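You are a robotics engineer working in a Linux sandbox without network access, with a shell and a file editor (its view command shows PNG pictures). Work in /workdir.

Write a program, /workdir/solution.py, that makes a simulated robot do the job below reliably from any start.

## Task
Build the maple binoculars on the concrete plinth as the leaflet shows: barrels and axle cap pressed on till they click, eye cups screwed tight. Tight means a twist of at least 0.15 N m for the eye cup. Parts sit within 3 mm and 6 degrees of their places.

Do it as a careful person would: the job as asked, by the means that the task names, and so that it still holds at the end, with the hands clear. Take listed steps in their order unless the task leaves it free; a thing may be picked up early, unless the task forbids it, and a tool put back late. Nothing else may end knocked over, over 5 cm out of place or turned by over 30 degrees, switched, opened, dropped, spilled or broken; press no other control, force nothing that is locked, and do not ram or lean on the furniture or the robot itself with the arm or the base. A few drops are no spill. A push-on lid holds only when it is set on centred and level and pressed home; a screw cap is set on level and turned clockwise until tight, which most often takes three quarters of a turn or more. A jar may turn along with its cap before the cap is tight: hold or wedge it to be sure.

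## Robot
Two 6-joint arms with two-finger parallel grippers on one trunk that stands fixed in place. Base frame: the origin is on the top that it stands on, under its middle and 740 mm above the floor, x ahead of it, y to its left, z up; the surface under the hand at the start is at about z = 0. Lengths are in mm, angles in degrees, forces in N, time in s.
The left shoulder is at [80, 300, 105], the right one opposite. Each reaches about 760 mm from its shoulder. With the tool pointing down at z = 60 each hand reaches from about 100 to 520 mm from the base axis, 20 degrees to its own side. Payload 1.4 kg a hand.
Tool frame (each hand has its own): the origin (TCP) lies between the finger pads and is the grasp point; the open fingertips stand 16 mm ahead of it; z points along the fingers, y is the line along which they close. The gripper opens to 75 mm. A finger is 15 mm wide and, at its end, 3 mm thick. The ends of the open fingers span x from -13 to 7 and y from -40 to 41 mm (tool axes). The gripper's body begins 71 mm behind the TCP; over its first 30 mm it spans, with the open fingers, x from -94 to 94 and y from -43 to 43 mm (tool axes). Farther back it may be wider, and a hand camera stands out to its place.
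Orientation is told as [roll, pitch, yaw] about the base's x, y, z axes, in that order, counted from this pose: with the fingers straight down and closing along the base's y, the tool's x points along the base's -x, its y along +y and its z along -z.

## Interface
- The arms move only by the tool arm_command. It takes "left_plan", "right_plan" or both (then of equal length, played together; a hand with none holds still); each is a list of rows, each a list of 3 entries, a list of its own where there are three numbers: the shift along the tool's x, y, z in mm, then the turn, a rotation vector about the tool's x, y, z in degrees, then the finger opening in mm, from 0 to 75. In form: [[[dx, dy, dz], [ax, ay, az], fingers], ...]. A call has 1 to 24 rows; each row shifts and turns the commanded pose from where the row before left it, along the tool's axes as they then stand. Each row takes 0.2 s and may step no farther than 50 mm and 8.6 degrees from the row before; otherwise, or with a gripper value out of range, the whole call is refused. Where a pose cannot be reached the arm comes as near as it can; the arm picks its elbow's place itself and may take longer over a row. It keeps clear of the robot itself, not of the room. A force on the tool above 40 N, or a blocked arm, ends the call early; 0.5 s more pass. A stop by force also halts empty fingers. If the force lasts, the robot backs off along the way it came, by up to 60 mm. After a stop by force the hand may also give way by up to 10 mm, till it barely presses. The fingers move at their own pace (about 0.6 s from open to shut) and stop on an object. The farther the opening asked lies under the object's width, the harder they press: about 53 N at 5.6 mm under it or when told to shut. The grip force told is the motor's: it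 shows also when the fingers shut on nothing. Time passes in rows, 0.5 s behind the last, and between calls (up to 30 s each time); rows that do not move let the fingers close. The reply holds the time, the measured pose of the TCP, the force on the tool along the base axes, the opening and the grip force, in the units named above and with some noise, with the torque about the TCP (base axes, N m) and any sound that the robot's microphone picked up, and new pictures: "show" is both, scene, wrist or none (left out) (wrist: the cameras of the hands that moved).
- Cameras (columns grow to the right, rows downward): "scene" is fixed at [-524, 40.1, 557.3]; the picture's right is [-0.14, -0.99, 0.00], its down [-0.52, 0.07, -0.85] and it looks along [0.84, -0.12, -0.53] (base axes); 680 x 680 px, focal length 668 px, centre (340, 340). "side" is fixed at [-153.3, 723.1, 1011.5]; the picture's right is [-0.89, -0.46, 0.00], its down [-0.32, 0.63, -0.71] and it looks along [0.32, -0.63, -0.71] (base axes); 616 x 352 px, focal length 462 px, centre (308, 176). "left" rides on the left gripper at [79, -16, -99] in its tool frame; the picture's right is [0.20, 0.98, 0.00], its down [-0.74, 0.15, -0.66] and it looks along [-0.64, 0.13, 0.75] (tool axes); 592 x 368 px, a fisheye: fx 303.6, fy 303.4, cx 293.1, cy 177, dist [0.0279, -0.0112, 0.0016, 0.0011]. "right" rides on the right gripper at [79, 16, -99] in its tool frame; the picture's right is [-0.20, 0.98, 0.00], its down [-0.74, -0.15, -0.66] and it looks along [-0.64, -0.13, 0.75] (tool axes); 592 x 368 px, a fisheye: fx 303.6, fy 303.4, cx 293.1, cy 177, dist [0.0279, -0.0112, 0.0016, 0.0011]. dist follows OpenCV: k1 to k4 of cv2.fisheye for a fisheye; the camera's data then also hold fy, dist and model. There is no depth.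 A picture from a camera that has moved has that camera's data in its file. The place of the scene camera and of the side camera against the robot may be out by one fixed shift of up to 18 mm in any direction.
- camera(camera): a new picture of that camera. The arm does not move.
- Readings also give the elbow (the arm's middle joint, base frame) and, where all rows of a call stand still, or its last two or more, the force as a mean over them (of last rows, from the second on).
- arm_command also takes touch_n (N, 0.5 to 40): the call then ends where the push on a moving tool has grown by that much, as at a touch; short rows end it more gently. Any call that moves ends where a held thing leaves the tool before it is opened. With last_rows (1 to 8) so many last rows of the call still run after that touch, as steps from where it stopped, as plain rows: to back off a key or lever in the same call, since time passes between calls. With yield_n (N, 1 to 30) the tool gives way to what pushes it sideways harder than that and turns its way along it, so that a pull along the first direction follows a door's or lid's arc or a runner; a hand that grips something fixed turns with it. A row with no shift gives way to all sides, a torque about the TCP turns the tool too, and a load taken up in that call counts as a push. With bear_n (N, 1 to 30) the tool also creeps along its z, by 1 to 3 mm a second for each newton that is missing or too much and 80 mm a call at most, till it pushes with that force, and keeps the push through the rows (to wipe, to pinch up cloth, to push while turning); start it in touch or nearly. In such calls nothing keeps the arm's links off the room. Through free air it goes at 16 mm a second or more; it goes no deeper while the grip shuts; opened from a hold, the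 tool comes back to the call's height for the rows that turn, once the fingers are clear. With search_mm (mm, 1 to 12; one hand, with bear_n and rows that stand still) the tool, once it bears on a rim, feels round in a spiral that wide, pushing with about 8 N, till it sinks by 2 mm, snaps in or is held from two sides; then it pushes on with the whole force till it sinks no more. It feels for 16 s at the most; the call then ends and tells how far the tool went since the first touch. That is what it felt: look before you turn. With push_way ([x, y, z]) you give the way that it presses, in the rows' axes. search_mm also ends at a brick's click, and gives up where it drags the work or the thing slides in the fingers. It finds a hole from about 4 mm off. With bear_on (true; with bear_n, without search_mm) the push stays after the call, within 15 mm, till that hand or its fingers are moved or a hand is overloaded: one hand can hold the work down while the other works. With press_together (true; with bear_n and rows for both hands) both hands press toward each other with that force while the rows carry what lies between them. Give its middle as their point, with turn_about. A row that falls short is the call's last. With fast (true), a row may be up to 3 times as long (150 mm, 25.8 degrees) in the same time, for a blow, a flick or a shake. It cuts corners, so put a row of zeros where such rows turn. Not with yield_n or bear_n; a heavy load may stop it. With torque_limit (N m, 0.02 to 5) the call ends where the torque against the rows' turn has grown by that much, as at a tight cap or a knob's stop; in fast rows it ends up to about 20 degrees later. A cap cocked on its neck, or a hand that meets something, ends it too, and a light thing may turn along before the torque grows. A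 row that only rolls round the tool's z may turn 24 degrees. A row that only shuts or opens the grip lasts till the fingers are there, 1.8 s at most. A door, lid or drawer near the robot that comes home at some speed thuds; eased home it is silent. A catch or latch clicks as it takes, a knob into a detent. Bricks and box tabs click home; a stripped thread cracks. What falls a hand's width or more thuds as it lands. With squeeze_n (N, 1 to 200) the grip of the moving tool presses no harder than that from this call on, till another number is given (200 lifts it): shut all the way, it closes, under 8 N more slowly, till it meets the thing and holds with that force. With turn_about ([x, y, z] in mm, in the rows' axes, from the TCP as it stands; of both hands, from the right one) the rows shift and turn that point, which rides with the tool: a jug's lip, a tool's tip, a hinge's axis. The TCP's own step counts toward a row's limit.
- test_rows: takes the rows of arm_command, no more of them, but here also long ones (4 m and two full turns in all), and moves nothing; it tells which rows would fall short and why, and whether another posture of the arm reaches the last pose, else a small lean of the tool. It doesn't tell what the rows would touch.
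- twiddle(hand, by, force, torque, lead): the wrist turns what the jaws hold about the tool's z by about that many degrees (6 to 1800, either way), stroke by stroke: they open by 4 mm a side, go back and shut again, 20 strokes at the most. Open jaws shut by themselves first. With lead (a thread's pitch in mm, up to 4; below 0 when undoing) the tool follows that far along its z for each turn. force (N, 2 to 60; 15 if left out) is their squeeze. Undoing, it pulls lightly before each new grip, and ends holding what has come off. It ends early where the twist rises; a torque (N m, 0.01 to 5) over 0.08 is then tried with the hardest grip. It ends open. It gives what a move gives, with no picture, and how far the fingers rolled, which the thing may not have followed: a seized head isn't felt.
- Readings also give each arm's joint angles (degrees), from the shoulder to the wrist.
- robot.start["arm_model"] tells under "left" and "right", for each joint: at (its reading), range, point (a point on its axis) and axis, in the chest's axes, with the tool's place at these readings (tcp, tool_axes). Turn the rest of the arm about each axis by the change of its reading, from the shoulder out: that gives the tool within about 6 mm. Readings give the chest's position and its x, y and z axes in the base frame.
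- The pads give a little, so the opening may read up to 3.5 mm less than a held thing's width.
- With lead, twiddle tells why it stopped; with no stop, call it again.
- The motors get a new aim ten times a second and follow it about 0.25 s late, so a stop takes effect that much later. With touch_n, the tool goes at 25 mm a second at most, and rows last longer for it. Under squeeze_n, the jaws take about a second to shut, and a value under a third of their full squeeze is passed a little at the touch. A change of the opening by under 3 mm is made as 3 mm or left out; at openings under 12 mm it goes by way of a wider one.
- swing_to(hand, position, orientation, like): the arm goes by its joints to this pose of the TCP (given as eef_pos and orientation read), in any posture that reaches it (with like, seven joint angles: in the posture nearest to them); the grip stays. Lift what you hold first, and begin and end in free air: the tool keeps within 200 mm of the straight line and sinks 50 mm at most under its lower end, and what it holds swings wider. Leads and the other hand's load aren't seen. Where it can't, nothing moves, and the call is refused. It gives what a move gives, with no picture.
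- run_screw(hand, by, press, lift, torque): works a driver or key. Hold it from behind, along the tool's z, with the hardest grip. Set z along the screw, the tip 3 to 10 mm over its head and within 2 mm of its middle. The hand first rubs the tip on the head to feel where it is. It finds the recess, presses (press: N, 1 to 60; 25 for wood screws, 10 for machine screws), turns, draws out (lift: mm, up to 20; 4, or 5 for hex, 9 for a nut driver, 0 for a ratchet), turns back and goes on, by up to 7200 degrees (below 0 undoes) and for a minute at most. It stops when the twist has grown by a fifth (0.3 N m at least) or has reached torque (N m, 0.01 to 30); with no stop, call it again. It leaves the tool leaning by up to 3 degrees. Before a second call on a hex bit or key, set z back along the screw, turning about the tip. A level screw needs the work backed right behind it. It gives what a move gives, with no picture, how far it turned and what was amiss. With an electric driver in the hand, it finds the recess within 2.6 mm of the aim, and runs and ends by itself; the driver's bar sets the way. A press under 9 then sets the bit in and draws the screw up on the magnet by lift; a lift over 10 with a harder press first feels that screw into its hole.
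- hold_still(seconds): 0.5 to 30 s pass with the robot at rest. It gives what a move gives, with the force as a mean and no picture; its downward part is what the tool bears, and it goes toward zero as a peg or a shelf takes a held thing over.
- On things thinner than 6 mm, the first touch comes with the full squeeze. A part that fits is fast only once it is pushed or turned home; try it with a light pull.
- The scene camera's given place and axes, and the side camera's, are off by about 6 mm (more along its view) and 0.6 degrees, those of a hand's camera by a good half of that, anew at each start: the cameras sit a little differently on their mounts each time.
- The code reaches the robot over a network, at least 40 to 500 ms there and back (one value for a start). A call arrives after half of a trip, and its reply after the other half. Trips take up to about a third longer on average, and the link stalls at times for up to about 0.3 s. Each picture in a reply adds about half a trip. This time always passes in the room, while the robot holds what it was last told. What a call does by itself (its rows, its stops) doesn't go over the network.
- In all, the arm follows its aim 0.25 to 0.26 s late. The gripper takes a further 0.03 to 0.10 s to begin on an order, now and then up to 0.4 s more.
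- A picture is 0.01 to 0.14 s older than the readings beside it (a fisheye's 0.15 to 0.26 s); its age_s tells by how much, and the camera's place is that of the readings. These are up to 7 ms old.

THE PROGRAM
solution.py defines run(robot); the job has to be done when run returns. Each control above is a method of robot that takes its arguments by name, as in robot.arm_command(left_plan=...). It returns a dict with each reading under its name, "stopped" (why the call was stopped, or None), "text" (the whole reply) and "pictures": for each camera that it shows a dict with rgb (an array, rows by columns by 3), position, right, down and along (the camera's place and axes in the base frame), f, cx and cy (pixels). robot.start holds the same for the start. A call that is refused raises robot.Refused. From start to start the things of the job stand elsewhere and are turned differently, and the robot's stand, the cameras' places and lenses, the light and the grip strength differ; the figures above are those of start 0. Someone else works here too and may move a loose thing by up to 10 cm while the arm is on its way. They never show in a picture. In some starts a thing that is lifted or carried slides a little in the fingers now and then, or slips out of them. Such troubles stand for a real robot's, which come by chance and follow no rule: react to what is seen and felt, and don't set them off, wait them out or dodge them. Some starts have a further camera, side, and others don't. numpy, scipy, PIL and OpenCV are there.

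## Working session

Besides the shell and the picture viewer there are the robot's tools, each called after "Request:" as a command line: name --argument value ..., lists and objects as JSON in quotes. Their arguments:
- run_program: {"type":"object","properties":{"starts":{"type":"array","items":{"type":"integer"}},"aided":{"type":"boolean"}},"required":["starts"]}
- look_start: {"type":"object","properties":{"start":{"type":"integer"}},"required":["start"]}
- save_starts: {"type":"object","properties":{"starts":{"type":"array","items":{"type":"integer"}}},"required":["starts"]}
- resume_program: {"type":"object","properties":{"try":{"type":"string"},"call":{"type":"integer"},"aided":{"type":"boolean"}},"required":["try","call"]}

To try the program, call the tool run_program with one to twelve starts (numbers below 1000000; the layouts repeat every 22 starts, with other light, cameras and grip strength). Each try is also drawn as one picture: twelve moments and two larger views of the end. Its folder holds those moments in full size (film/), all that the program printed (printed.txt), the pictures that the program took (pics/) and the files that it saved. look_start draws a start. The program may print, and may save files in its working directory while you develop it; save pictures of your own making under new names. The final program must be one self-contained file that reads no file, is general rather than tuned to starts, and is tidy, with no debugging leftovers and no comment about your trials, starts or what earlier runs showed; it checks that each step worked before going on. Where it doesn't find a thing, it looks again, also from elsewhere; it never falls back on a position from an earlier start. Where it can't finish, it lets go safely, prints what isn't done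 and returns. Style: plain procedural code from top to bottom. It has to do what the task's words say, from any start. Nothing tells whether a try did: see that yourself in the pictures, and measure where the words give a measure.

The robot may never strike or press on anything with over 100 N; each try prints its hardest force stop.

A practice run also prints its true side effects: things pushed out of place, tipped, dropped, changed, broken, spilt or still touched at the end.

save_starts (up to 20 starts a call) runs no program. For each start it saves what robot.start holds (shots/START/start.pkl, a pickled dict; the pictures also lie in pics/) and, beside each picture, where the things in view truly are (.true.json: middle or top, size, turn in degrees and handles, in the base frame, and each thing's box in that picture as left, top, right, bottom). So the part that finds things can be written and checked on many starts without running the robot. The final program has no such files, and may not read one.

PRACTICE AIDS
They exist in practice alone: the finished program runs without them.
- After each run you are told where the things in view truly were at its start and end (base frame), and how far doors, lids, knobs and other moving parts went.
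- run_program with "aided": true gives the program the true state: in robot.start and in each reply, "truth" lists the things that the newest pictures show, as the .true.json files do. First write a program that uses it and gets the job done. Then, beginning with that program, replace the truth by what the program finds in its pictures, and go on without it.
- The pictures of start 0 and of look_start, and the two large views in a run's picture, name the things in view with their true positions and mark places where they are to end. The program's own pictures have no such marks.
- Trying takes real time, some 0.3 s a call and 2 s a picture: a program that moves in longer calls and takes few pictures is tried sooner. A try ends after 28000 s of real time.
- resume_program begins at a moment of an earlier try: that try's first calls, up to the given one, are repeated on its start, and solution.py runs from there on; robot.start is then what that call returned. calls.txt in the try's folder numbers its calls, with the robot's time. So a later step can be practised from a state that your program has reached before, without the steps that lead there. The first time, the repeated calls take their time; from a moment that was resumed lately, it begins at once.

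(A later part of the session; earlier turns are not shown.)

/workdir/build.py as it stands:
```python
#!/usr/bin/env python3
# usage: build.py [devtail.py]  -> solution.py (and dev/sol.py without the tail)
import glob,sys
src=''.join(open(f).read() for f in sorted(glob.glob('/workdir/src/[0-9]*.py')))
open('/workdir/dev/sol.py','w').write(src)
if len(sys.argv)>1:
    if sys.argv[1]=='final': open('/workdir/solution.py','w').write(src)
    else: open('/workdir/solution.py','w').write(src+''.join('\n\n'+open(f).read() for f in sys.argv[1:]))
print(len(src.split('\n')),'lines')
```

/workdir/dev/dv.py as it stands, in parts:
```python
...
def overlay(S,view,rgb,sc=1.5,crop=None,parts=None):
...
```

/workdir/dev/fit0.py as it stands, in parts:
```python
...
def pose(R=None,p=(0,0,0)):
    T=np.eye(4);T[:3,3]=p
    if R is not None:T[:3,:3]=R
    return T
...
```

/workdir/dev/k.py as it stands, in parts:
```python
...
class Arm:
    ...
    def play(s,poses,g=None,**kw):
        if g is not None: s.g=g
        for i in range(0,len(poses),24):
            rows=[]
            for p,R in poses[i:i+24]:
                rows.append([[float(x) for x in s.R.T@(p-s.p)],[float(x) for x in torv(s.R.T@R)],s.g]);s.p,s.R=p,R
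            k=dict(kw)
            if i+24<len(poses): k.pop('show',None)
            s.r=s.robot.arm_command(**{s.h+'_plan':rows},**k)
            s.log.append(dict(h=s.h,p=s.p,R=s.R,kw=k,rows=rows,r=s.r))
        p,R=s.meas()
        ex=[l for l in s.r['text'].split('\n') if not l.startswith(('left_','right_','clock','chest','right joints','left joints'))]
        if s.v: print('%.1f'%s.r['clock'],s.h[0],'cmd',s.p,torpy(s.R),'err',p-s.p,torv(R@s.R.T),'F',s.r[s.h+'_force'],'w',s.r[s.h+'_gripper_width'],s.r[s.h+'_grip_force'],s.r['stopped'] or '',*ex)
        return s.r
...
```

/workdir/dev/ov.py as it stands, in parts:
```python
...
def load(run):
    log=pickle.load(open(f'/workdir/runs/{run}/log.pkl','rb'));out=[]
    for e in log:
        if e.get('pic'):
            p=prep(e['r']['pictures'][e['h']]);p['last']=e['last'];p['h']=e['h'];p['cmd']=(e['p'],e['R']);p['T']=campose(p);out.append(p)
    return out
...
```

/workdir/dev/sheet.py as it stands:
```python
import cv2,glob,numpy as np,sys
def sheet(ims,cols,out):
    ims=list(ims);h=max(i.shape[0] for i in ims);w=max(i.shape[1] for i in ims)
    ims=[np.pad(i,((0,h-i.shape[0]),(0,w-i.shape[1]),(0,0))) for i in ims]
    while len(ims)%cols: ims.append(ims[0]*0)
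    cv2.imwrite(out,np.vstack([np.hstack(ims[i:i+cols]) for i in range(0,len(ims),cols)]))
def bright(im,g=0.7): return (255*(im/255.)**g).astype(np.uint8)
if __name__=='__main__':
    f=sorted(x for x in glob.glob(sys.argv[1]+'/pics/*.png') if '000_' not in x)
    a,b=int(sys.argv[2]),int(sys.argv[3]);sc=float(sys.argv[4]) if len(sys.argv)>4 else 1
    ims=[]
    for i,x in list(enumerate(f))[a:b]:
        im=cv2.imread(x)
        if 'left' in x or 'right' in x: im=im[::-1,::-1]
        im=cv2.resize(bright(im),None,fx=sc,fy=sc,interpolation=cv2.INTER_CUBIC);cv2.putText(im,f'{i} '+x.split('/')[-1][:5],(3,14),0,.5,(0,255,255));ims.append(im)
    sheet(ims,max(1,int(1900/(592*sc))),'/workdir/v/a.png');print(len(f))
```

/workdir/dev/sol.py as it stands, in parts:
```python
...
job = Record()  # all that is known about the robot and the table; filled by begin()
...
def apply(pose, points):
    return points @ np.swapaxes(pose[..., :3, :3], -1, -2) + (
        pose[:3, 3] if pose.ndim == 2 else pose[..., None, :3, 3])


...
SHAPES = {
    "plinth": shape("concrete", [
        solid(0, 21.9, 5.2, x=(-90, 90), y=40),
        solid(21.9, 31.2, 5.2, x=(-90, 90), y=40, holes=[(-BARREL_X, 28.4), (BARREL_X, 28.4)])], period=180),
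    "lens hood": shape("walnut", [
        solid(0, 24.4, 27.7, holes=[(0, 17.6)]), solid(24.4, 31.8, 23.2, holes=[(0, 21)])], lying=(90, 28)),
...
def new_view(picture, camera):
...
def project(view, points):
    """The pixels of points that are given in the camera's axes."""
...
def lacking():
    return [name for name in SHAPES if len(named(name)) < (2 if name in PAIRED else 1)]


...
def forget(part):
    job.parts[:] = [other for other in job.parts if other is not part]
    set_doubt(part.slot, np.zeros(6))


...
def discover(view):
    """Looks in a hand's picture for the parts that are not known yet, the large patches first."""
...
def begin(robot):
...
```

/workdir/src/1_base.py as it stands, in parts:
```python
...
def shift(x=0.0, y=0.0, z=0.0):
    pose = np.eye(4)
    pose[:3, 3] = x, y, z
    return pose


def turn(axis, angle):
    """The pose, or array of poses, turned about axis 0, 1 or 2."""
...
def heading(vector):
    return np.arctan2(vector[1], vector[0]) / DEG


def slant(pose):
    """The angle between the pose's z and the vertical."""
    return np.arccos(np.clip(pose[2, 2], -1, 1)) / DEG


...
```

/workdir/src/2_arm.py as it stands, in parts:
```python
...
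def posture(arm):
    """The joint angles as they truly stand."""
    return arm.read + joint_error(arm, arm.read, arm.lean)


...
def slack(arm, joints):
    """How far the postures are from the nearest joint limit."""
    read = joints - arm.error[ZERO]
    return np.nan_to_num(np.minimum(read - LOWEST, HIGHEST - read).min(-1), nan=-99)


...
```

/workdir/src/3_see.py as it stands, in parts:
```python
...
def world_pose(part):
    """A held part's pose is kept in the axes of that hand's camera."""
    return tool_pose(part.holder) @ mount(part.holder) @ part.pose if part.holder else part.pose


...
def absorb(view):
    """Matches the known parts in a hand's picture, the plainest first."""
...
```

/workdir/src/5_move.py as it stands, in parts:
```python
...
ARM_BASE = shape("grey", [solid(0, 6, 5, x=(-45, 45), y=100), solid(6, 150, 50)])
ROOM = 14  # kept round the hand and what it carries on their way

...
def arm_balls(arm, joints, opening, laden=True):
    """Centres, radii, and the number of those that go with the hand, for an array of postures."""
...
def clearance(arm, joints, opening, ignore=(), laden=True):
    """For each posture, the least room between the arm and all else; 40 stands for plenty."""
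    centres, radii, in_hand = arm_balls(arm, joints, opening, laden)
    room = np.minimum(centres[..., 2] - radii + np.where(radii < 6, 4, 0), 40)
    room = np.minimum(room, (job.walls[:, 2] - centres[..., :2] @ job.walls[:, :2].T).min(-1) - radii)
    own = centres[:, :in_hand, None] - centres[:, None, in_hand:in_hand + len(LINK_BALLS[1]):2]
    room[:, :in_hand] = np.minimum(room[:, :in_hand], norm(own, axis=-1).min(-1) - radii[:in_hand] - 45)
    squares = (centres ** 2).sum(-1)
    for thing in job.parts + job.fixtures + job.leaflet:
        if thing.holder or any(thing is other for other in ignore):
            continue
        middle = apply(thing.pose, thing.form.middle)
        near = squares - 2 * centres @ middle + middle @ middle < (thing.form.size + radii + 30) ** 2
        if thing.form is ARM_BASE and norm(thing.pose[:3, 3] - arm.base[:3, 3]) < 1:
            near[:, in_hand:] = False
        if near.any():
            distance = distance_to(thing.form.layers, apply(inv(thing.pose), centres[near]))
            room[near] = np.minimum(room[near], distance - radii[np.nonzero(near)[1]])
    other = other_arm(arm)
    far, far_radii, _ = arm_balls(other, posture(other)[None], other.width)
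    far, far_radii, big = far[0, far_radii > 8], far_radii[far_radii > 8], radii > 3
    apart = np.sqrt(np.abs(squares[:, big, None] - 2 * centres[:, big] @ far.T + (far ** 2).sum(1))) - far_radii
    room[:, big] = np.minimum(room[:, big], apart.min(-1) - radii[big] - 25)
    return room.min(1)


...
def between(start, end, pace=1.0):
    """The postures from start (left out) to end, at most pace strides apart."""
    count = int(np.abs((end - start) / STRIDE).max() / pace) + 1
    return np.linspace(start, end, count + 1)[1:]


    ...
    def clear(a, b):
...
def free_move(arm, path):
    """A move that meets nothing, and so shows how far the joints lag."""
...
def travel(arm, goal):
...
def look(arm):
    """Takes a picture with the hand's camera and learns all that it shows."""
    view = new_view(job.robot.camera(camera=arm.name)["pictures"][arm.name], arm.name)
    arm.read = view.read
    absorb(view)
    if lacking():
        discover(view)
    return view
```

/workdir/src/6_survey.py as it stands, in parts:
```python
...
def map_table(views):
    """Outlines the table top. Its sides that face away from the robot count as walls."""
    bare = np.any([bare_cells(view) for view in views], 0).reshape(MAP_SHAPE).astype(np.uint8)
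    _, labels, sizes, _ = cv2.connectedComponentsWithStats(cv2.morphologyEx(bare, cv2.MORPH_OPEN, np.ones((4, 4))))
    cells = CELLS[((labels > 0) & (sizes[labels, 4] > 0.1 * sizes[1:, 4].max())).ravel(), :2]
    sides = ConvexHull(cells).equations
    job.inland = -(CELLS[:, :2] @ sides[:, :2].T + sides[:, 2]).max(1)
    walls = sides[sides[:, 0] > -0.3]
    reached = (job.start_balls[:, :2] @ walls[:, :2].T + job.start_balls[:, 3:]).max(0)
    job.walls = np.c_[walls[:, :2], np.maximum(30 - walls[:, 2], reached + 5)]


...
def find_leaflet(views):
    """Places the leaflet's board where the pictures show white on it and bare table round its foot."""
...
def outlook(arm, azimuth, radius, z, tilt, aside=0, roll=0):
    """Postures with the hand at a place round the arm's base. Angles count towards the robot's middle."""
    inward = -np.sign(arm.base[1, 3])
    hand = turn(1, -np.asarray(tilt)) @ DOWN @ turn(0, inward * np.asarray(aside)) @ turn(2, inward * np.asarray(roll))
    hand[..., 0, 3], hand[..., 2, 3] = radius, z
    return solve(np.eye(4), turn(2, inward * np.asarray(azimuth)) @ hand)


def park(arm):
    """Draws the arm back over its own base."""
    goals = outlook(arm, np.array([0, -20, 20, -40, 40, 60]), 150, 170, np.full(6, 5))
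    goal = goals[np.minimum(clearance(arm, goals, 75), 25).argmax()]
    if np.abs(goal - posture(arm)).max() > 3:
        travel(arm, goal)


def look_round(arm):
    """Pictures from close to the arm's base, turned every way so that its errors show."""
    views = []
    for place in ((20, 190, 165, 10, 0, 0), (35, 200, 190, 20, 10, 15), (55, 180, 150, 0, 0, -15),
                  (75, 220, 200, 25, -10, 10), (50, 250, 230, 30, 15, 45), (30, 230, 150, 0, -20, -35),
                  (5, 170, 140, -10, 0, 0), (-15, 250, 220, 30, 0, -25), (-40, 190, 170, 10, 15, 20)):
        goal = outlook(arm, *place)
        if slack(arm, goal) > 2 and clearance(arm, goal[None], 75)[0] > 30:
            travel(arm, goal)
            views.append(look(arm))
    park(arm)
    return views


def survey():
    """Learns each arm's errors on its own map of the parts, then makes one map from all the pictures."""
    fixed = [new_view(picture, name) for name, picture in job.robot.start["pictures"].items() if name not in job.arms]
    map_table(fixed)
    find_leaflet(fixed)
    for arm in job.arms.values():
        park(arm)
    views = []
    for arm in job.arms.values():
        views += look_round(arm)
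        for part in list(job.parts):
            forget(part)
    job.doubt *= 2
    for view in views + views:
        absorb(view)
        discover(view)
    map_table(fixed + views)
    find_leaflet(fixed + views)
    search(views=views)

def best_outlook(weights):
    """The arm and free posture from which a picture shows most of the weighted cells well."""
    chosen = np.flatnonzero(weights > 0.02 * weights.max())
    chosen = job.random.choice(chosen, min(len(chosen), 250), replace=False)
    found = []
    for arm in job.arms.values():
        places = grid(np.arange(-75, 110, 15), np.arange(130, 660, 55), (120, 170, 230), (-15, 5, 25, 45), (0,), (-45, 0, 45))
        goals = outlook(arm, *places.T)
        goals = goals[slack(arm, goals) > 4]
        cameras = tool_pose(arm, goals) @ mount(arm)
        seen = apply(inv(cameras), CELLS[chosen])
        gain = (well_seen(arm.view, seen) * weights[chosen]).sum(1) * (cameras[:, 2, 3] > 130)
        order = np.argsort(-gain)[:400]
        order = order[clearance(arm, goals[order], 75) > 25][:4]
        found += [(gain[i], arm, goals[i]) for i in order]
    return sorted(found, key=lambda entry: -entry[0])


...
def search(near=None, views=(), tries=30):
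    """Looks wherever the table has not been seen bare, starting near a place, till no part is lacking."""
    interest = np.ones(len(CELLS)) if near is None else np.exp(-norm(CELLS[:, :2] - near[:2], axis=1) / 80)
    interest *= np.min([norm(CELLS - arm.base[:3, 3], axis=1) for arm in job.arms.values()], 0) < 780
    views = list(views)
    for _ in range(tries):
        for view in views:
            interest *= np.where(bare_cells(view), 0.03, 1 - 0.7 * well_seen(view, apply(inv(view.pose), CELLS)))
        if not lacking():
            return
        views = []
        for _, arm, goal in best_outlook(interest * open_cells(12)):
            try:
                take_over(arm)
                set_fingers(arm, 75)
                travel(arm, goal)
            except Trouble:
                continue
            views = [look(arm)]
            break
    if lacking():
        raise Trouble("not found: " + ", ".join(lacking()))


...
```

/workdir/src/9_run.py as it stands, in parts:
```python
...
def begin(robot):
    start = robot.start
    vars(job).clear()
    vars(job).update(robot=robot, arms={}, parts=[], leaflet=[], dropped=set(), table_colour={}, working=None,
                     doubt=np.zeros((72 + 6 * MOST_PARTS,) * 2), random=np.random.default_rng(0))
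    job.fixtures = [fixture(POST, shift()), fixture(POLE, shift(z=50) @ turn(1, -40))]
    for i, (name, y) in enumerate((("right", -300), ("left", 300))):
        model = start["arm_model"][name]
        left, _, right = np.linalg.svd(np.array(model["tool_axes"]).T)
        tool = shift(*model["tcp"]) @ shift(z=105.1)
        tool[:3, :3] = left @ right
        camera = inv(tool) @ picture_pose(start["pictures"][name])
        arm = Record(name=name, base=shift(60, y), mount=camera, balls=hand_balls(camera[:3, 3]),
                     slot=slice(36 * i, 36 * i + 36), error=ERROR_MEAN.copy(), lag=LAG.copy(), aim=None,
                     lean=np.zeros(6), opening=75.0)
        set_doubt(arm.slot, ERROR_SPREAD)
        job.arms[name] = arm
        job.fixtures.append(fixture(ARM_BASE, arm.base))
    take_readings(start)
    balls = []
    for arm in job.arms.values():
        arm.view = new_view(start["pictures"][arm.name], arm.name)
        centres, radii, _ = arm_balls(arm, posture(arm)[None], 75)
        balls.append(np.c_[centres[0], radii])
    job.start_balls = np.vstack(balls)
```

View /workdir/v/a.png

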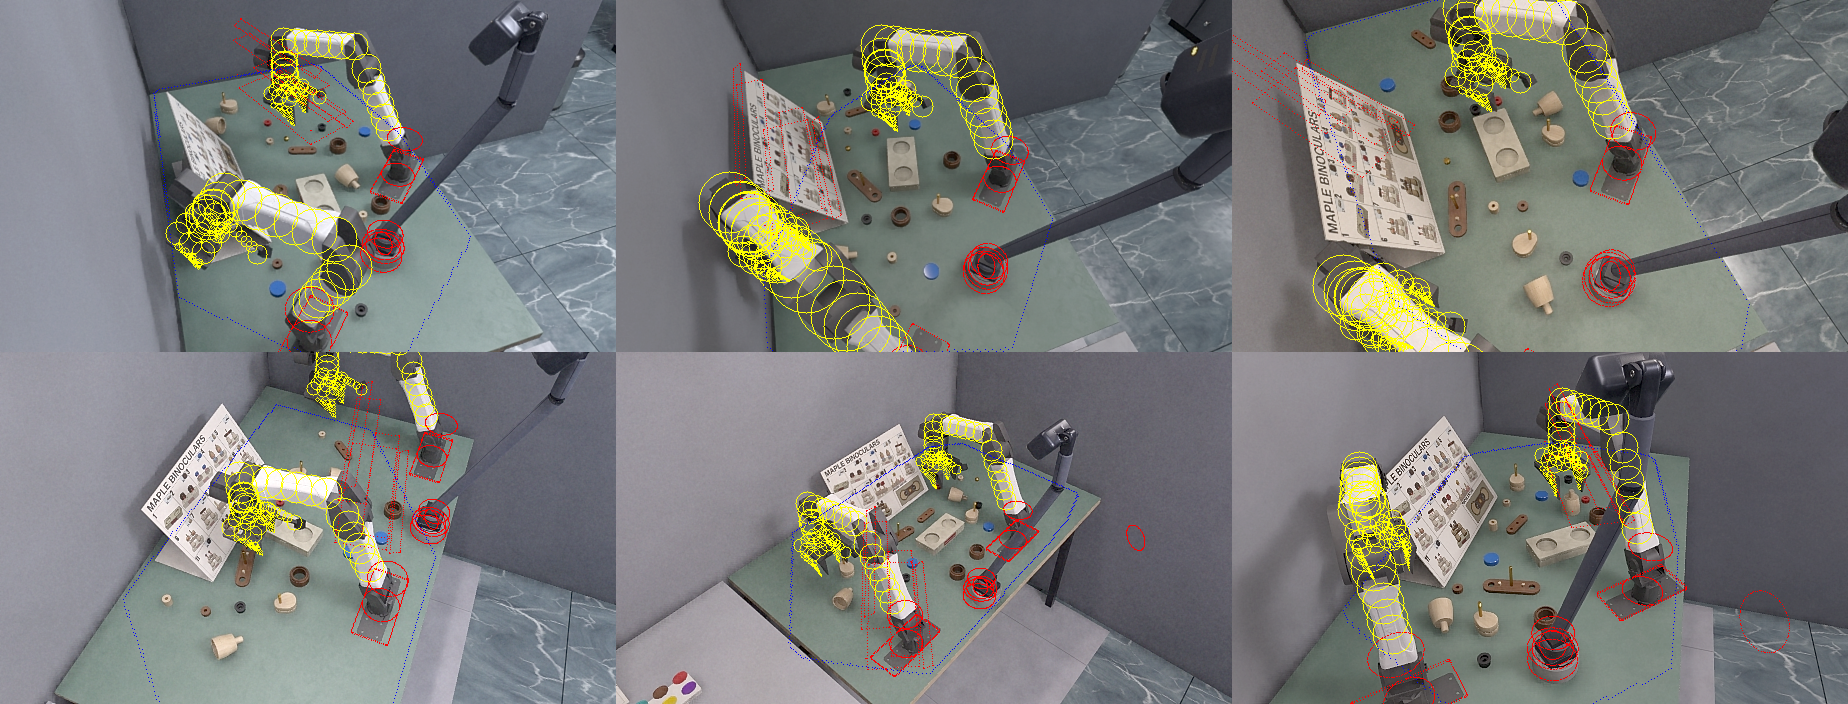

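```bash
cd /workdir; cat > /tmp/t4.py <<'E'
import sys;sys.path.insert(0,'/workdir/dev')
from dv import *
import sol as S
from scipy.optimize import least_squares
obs={0:(505,100),3:(1195-616,180),9:(1062-616,488-352),13:(1632-1232,490-352),7:(555,398-352)};V={}
for s in range(22):
    st=pickle.load(open(f'/workdir/shots/{s}/start.pkl','rb'));S.begin(S.Record(start=st));V[s]=S.new_view(st['pictures']['side'],'side');print(s,st['pictures']['scene']['position'],st['left_eef_pos'],st['right_eef_pos'],st['left_orientation'],st['right_orientation'])
r=least_squares(lambda x:np.concatenate([S.project(V[s],S.apply(np.linalg.inv(V[s].pose),x))-u for s,u in obs.items()]),[-200,0,400]);print(r.x,r.fun)
E
python3 /tmp/t4.py
```

```text
0 [-524.    40.1  557.3] [311.0, 293.6, 180.4] [400.6, -292.8, 124.1] [-1.4, -29.7, 0.6] [1.1, 0.0, -0.3]
1 [-500.    53.1  516.6] [299.3, 242.1, 130.0] [400.5, -292.5, 122.0] [-1.0, 0.3, -0.3] [1.0, 0.3, -0.4]
2 [-899.9 -182.8  557.2] [301.0, 241.3, 131.7] [169.3, -531.5, 122.7] [-1.2, -0.1, -0.4] [1.2, 1.1, -1.0]
3 [-515.9 -107.1  317.8] [388.8, 218.4, 134.5] [399.4, -292.8, 122.6] [-1.1, 0.1, -0.5] [0.9, 0.4, -0.5]
4 [-1079.    437.2   790.1] [300.4, 241.6, 123.4] [398.9, -292.8, 122.2] [-1.0, 0.0, -0.3] [0.9, 0.7, -0.5]
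5 [-806.4  233.   580.5] [300.7, 241.3, 119.5] [400.2, -292.0, 122.2] [-1.3, -0.1, -0.6] [1.2, 0.3, -0.5]
6 [-736.2  241.1  496.6] [300.4, 240.7, 125.5] [400.2, -291.9, 122.7] [-1.3, 0.0, -0.4] [1.1, 0.3, -0.3]
7 [  12.3 1040.   406.1] [396.9, 291.2, 124.9] [400.4, -293.6, 122.2] [-1.3, 0.3, 0.4] [0.9, 0.4, -0.6]
8 [-828.5  908.2  787.2] [398.3, 291.7, 114.8] [187.8, -628.7, 116.3] [-1.2, 0.0, 0.3] [0.3, 0.3, -1.1]
9 [-330.2  954.   625.6] [398.5, 292.7, 115.6] [399.2, -291.7, 122.7] [-0.9, 0.0, 0.2] [1.3, 0.5, -0.4]
10 [-140.4  566.5  544.9] [399.6, 291.9, 115.1] [172.5, -530.4, 121.9] [-1.3, -0.2, 0.5] [1.2, 1.2, -1.0]
11 [-764.5  238.1  662.3] [299.5, 241.0, 119.5] [399.5, -292.3, 122.2] [-1.3, 0.1, -0.6] [1.2, 0.5, -0.6]
12 [-815.7  263.3  475. ] [301.2, 241.1, 123.6] [400.1, -291.6, 122.6] [-1.2, -0.3, -0.4] [1.2, 0.3, -0.3]
13 [-524.6  -21.8  372.2] [300.9, 241.2, 135.4] [399.3, -293.0, 122.0] [-1.3, 0.1, -0.4] [1.1, 0.6, -0.3]
14 [ 155.1 -467.  1065.4] [300.1, 241.4, 126.2] [162.8, -533.7, 122.1] [-1.3, 0.1, -0.5] [1.2, 1.1, -0.9]
15 [-410.2  300.7  504.4] [310.5, 293.0, 180.0] [400.0, -291.9, 121.8] [-1.5, -29.6, 0.6] [1.3, 0.4, -0.5]
16 [381.7 726.6 398.5] [399.7, 292.7, 114.7] [400.3, -292.0, 122.4] [-1.1, -0.1, 0.6] [1.2, 0.3, -0.2]
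17 [ 378.6 -169.  1077.6] [301.8, 241.4, 143.9] [400.8, -293.6, 122.6] [-1.1, 0.0, -0.3] [0.9, 0.2, -0.4]
18 [-645.6 1092.5  718.9] [400.0, 292.0, 115.0] [399.9, -292.9, 121.7] [-1.0, -0.2, 0.5] [1.0, 0.4, -0.4]
19 [-387.6  249.3  464.2] [301.2, 240.8, 135.7] [401.0, -292.5, 122.4] [-1.2, 0.0, -0.4] [1.3, 0.3, -0.6]
20 [-497.6   82.5  352.1] [300.9, 241.8, 117.3] [399.5, -292.0, 122.8] [-1.2, -0.3, -0.4] [1.3, 0.5, -0.3]
21 [-437.9  270.2  431.9] [300.7, 240.9, 125.4] [182.0, -527.4, 122.5] [-1.3, 0.0, -0.4] [0.8, 1.0, -0.9]
[-166.8    -8.14  539.71] [ 5.31  3.44 -3.52 -0.61 -8.02 -0.98  1.84 -2.76  5.67  1.18]
```

```bash
cd /workdir; python3 - <<'E'
s=open('src/9_run.py').read()
s=s.replace("shift(z=50) @ turn(1, -40)","shift(z=55) @ turn(1, -19)")
s=s.replace("""    balls = []
    for arm in job.arms.values():
        arm.view = new_view(start["pictures"][arm.name], arm.name)
        centres, radii, _ = arm_balls(arm, posture(arm)[None], 75)
        balls.append(np.c_[centres[0], radii])
    job.start_balls = np.vstack(balls)
""","""    for arm in job.arms.values():
        arm.view = new_view(start["pictures"][arm.name], arm.name)
""")
s=s.replace("working=None,\n","working=None,\n                     walls=np.array([[1.0, 0, 2000]]),\n")
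open('src/9_run.py','w').write(s)
s=open('src/5_move.py').read()
s=s.replace("""    room = np.minimum(centres[..., 2] - radii + np.where(radii < 6, 4, 0), 40)
    room = np.minimum(room, (job.walls[:, 2] - centres[..., :2] @ job.walls[:, :2].T).min(-1) - radii)
""","""    floor = TALLEST_PART if job.searching else 0
    room = np.minimum(centres[..., 2] - floor - radii + np.where(radii < 6, 4, 0), 40)
    to_wall = (job.walls[:, 2] - centres[..., :2] @ job.walls[:, :2].T).min(-1)
    room = np.minimum(room, np.maximum(to_wall, OWN_CIRCLE - norm(centres[..., :2] - arm.base[:2, 3], axis=-1)) - radii)
""")
s=s.replace("ROOM = 14 ","OWN_CIRCLE = 300  # no wall stands this near to an arm's base\nTALLEST_PART = 78\nROOM = 14 ")
open('src/5_move.py','w').write(s)
s=open('src/9_run.py').read()
s=s.replace("walls=np.array([[1.0, 0, 2000]]),","walls=np.array([[1.0, 0, -2000]]), searching=True,")
open('src/9_run.py','w').write(s)
s=open('src/6_survey.py').read()
s=s.replace("""    walls = sides[sides[:, 0] > -0.3]
    reached = (job.start_balls[:, :2] @ walls[:, :2].T + job.start_balls[:, 3:]).max(0)
    job.walls = np.c_[walls[:, :2], np.maximum(30 - walls[:, 2], reached + 5)]
""","""    job.walls = sides[sides[:, 0] > -0.3] * [1, 1, -1] + [0, 0, 30]
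""")
a=s.index("def park(arm)");b=s.index("def best_outlook")
s=s[:a]+'''def park(arm):
    """Draws the arm back over its own base."""
    goal = outlook(arm, 0, 150, 165, 5)
    if np.abs(goal - posture(arm)).max() > 3:
        travel(arm, goal)


def draw_back(arm):
    """The first move, when nothing is known of the room: straight back towards the base."""
    goal = np.r_[posture(arm)[0], outlook(arm, 0, 150, 165, 5)[1:]]
    free_move(arm, between(posture(arm), goal))


def look_round(arm):
    """Pictures from close to the arm's base, turned every way so that its errors show."""
    views = []
    for place in ((25, 175, 160, 5, 0, 0), (40, 190, 190, 20, 10, 15), (60, 165, 150, 0, 0, -15),
                  (80, 200, 200, 25, -10, 10), (50, 215, 230, 35, 15, 40), (30, 160, 150, 0, -20, -35),
                  (5, 140, 135, -10, 0, 0), (-10, 210, 220, 30, 0, -25), (-40, 170, 170, 10, 15, 20)):
        goal = outlook(arm, *place)
        if slack(arm, goal) > 2 and clearance(arm, goal[None], 75)[0] > ROOM:
            travel(arm, goal)
            views.append(look(arm))
    park(arm)
    return views


def survey():
    """Learns each arm's errors on its own map of the parts, then makes one map from all the pictures."""
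    views = []
    for arm in job.arms.values():
        draw_back(arm)
    for arm in job.arms.values():
        views += look_round(arm)
        for part in list(job.parts):
            forget(part)
    job.doubt *= 2
    for view in views + views:
        absorb(view)
        discover(view)
    map_table(views + [new_view(picture, name) for name, picture in job.robot.start["pictures"].items()
                       if name not in job.arms])
    find_leaflet(views)
    search(views=views)


'''+s[b:]
s=s.replace("(120, 170, 230)","(125, 170, 230)").replace("clearance(arm, goals[order], 75) > 25","clearance(arm, goals[order], 75) > 20")
s=s.replace("""    views = list(views)
    for _ in range(tries):""","""    job.searching = True
    for _ in range(tries):""").replace("""        if not lacking():
            return
        views = []""","""        if not lacking():
            break
        views = []""").replace("""            break
    if lacking():""","""            break
    job.searching = False
    if lacking():""")
open('src/6_survey.py','w').write(s)
E
cat > dev/hooks.py <<'E'
"""Development hooks: wraps functions of the solution's namespace for logging. Not part of the final program."""
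import sys,pickle,time,json,os,traceback;sys.path.insert(0,'/workdir/dev')
from dv import *
import types
class NS:
    def __init__(s,g): s.__dict__=g
class Proxy:
    def __init__(s,robot): s._r=robot;s.start=robot.start;s.n=0;s.pics=0;s.clock=robot.start.get('clock',0);s.last=robot.start;s.rgb=None
    def __getattr__(s,name):
        f=getattr(s._r,name)
        def call(**kw):
            s.n+=1;r=f(**kw)
            if 'clock' in r: s.clock=r['clock'];s.last=r
            if name=='camera': s.pics+=1;s.pic=list(r['pictures'].values())[0];s.rgb=s.pic['rgb'];s.truth=r.get('truth')
            ex=[l for l in r['text'].split('\n') if l and not l.startswith(('left_','right_','clock','chest','right joints','left joints','picture','Picture'))]
            if name not in('camera',) and (ex or r['stopped']): print('   #%d %s:'%(s.n,name),r['stopped'] or '',' | '.join(ex)[:300])
            return r
        return call
def install(g,robot,save=True):
    S=NS(g);P=Proxy(robot);t0=time.time();H=types.SimpleNamespace(S=S,P=P,tag='',looks=0,verbose=True)
    def say(*a): print('[%d %.0fs]'%(P.n,P.clock),*a,flush=True)
    H.say=say
    def snap(name):
        d={k:v for k,v in vars(S.job).items() if k!='robot'}
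        pickle.dump((P.n,d),open(f'state_{name}.pkl','wb'))
    H.snap=snap
    look=g['look']
    def look2(arm,*a,**k):
        H.looks+=1
        if save:
            pre=dict(arm=arm.name,lean=arm.lean,width=arm.width,errors={n:a_.error.copy() for n,a_ in S.job.arms.items()},doubt=S.job.doubt.astype(np.float32),call=P.n+1,
                     parts=[{**vars(p),'form':None,'holder':p.holder and p.holder.name,'on':None} for p in S.job.parts],mounts={n:a_.mount for n,a_ in S.job.arms.items()})
        v=look(arm,*a,**k)
        if save:
            os.makedirs('ov',exist_ok=True);pre['pic']={k:x for k,x in P.pic.items() if k!='rgb'};pre['png']=cv2.imencode('.png',P.rgb)[1];pre['truth']=P.truth
            pickle.dump(pre,open('ov/%04d.pkl'%P.n,'wb'))
            im=overlay(S,v,P.rgb,1.5);cv2.putText(im,'%d %s %s'%(P.n,arm.name,H.tag),(3,14),0,.5,(0,255,255));cv2.imwrite('ov/%04d.jpg'%P.n,im,[1,90])
        if H.verbose: say('look',arm.name[0],len(S.job.parts),' '.join('%s%d:%.0f'%(q.name.split()[-1][:4],q.number,100*v.seen[q.number].share) for q in S.job.parts if q.number in v.seen))
        return v
    g['look']=look2
    def parts():
        for q in sorted(S.job.parts,key=lambda q:q.name): w=S.world_pose(q);print('   ',q.number,q.name,w[:3,3],'slant %.1f'%S.slant(w),'yaw %.0f'%S.heading(w[:,2 if S.slant(w)>45 else 0]),q.sightings)
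    H.parts=parts
    def load(path):
        n,d=pickle.load(open(path,'rb'));vars(S.job).clear();vars(S.job).update(d);S.job.robot=P;P.n=n
        for p in S.job.parts: p.form=S.SHAPES[p.name]
        for f in S.job.fixtures+S.job.leaflet:
            f.form=next(x for x in (S.POST,S.POLE,S.ARM_BASE,S.BOARD,S.STAND) if len(x.layers)==len(f.form.layers) and abs(x.size-f.form.size)<25)
    H.load=load
    return H
E
cat > dev/t_survey.py <<'E'
def run(robot):
    import sys,time;sys.path.insert(0,'/workdir/dev');import hooks
    H=hooks.install(globals(),robot);t=time.time()
    begin(H.P)
    try: survey()
    finally:
        H.snap('survey');H.parts()
        for a in job.arms.values(): print(a.name,a.error.reshape(6,6)[[0,1,2,3,5]].ravel(),'\n',a.lag)
        print('leaflet',job.leaflet[1].pose[:2,3],heading(job.leaflet[1].pose[:,0]),'looks',H.looks,'real',time.time()-t,'cpu',time.process_time())
E
./build.py dev/t_survey.py
```

```text
1276 lines
```

Request:
run_program --starts '[9]'

```text
start 9: the program ran to its end; ended at 155 s after 65 calls; force stops 0; side effects: none; picture: runs/011_start9/film.png
truly, at the start (base frame, mm): concrete plinth middle [298.0, -125.0, 16.0], turned -88.0 degrees; axle bridge middle [416.0, -18.0, 37.0], turned 83.0 degrees; eyepiece yoke middle [416.0, -178.0, 6.0], turned -88.0 degrees; lens hood middle [131.0, -14.0, 17.0], turned 30.0 degrees; objective lens middle [283.0, 53.0, 8.0], turned -167.0 degrees; prism housing middle [436.0, 231.0, 39.0], turned 166.0 degrees; lens hood middle [138.0, -139.0, 17.0], turned -56.0 degrees; objective lens middle [186.0, -282.0, 8.0], turned -150.0 degrees; prism housing middle [267.0, -284.0, 39.0], turned 95.0 degrees; long eyepiece middle [217.0, 204.0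, 13.0], turned 43.0 degrees; short eyepiece middle [460.0, -460.0, 7.0], turned 70.0 degrees; dioptre ring middle [498.0, -352.0, 6.0], turned -89.0 degrees; focus ring middle [459.0, 114.0, 7.0], turned -157.0 degrees; maple barrel middle [342.0, 319.0, 24.0], turned -69.0 degrees; eye cup middle [252.0, 120.0, 9.0], turned -127.0 degrees; maple barrel middle [380.0, -340.0, 24.0], turned -153.0 degrees
truly, at the end (base frame, mm): concrete plinth middle [298.0, -125.0, 16.0], turned -88.0 degrees; axle bridge middle [416.0, -18.0, 37.0], turned 83.0 degrees; eyepiece yoke middle [416.0, -178.0, 6.0], turned -88.0 degrees; lens hood middle [131.0, -14.0, 17.0], turned 30.0 degrees; objective lens middle [283.0, 53.0, 8.0], turned -167.0 degrees; prism housing middle [436.0, 231.0, 39.0], turned 166.0 degrees; lens hood middle [138.0, -139.0, 17.0], turned -56.0 degrees; objective lens middle [186.0, -282.0, 8.0], turned -150.0 degrees; prism housing middle [267.0, -284.0, 39.0], turned 95.0 degrees; long eyepiece middle [217.0, 204.0, 13.0], turned 43.0 degrees; short eyepiece middle [460.0, -460.0, 7.0], turned 70.0 degrees; dioptre ring middle [498.0, -352.0, 6.0], turned -89.0 degrees; focus ring middle [459.0, 114.0, 7.0], turned -157.0 degrees; maple barrel middle [342.0, 319.0, 24.0], turned -69.0 degrees; eye cup middle [252.0, 120.0, 9.0], turned -127.0 degrees; maple barrel middle [380.0, -340.0, 24.0], turned -153.0 degrees
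24 46s] look l 11 plin0:84 barr1:78 hood2:65 lens4:89 eyep5:100 cup6:85 barr7:82 hous8:89 hood9:71 yoke10:95
[26 50s] look l 11 plin0:76 barr1:89 hood2:65 eyep5:94 cup6:84 hood9:78
[28 52s] look l 13 plin0:88 hood2:70 lens4:90 eyep5:97 cup6:81 barr7:83 hous8:87 hood9:60 yoke10:97 brid11:90 lens12:77
[30 56s] look l 13 plin0:96 barr1:95 barr7:92 yoke10:97 brid11:88
[33 63s] look l 13 plin0:93 barr1:78 lens4:94 brid11:96
[35 67s] look l 13 barr1:90
   #39 arm_command:  the right forearm leant on something, up to 12 N
[40 85s] look l 15 plin0:81 yoke4:66 hood13:63
[46 105s] look l 15 
[51 118s] look r 16 plin0:99 barr3:94 yoke4:98 cup6:100 brid10:98 eyep12:96 ring15:93
[57 134s] look l 16 plin0:83 hood2:67 hood13:62 lens14:82
[61 145s] look l 17 ring16:91
[65 155s] look r 18 eyep12:97 cap17:81
    17 axle cap [ 403.75 -494.59   -0.01] slant 0.0 yaw 20 1
    3 barrel [ 414.69 -317.45   31.91] slant 101.6 yaw -153 21
    5 barrel [331.61 360.12  31.19] slant 100.9 yaw -69 20
    10 bridge [418.19 -12.14  -0.22] slant 0.1 yaw 83 22
    15 dioptre ring [ 499.75 -345.98   -0.  ] slant 0.0 yaw 1 1
    6 eye cup [ 293.61 -354.28   -0.07] slant 0.0 yaw -1 13
    8 eye cup [254.48 126.85  -0.02] slant 0.0 yaw -4 14
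    16 focus ring [458.36 121.04   0.  ] slant 0.0 yaw -4 1
    7 lens [285.61  59.14   0.24] slant 0.2 yaw 8 16
    14 lens [ 188.6  -275.9     0.12] slant 0.0 yaw 7 4
    2 lens hood [133.17  -7.57   0.09] slant 0.0 yaw 9 15
    13 lens hood [ 139.93 -132.83    0.02] slant 0.1 yaw 9 11
    9 long eyepiece [219.89 210.33   0.03] slant 0.1 yaw 14 13
    0 plinth [ 301.35 -118.74   -0.04] slant 0.1 yaw 92 27
    1 prism housing [ 268.93 -272.21   -0.01] slant 0.3 yaw -85 14
    11 prism housing [431.6  238.65  -0.03] slant 0.3 yaw -14 14
    12 short eyepiece [ 462.09 -454.09    0.01] slant 0.0 yaw 14 7
    4 yoke [ 418.2  -172.2    -0.11] slant 0.2 yaw 92 20
right [ 5.1   3.19 -0.62  0.02 -0.63 -0.   -0.16  0.13  0.28  0.01 -0.61  1.7   0.    0.02 -0.01  0.63  1.43  0.   -0.21 -0.03 -0.04 -0.12 -0.14 -0.23 -1.43 -0.32 -0.3  -0.05  0.42  0.04] 
 [[-0.37 -0.82 -1.3  -1.17 -1.11 -0.65]
 [ 0.49  1.04  0.95  0.95  1.18  0.73]]
left [-5.77 -4.19 -0.45 -0.51 -0.95 -0.    0.03  0.31 -0.2  -2.27 -2.69  4.12  0.    0.11  0.07  0.57  1.17 -0.   -0.34 -0.04  0.01 -0.14 -0.19 -0.22  0.59 -0.63 -2.88 -0.41 -0.19  0.11] 
 [[-0.51 -0.76 -1.03 -1.26 -0.88 -0.75]
 [ 0.57  0.87  1.08  0.87  0.89  0.73]]
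leaflet [508. -88.] -0.5 looks 20 real 101.3907482624054 cpu 8.058620889
```

```bash
cd /workdir && ls && wc -l src/* dev/*.py
```

```text
build.py
dev
kin0.py
mp.py
pics
runs
shots
solution.py
src
start0
t.py
tl.py
v
   239 src/1_base.py
   154 src/2_arm.py
   342 src/3_see.py
   102 src/4_find.py
   223 src/5_move.py
   186 src/6_survey.py
    29 src/9_run.py
    59 dev/ba.py
    55 dev/ba2.py
    14 dev/ba3.py
    17 dev/ba4.py
    21 dev/dv.py
    23 dev/em.py
    19 dev/em2.py
    29 dev/em3.py
   106 dev/fit0.py
    15 dev/gr.py
    20 dev/gr2.py
    52 dev/gr3.py
    50 dev/hooks.py
     9 dev/jt.py
   106 dev/k.py
    20 dev/ov.py
    16 dev/sheet.py
  1275 dev/sol.py
     9 dev/t_survey.py
    16 dev/zoom.py
  3206 total
```

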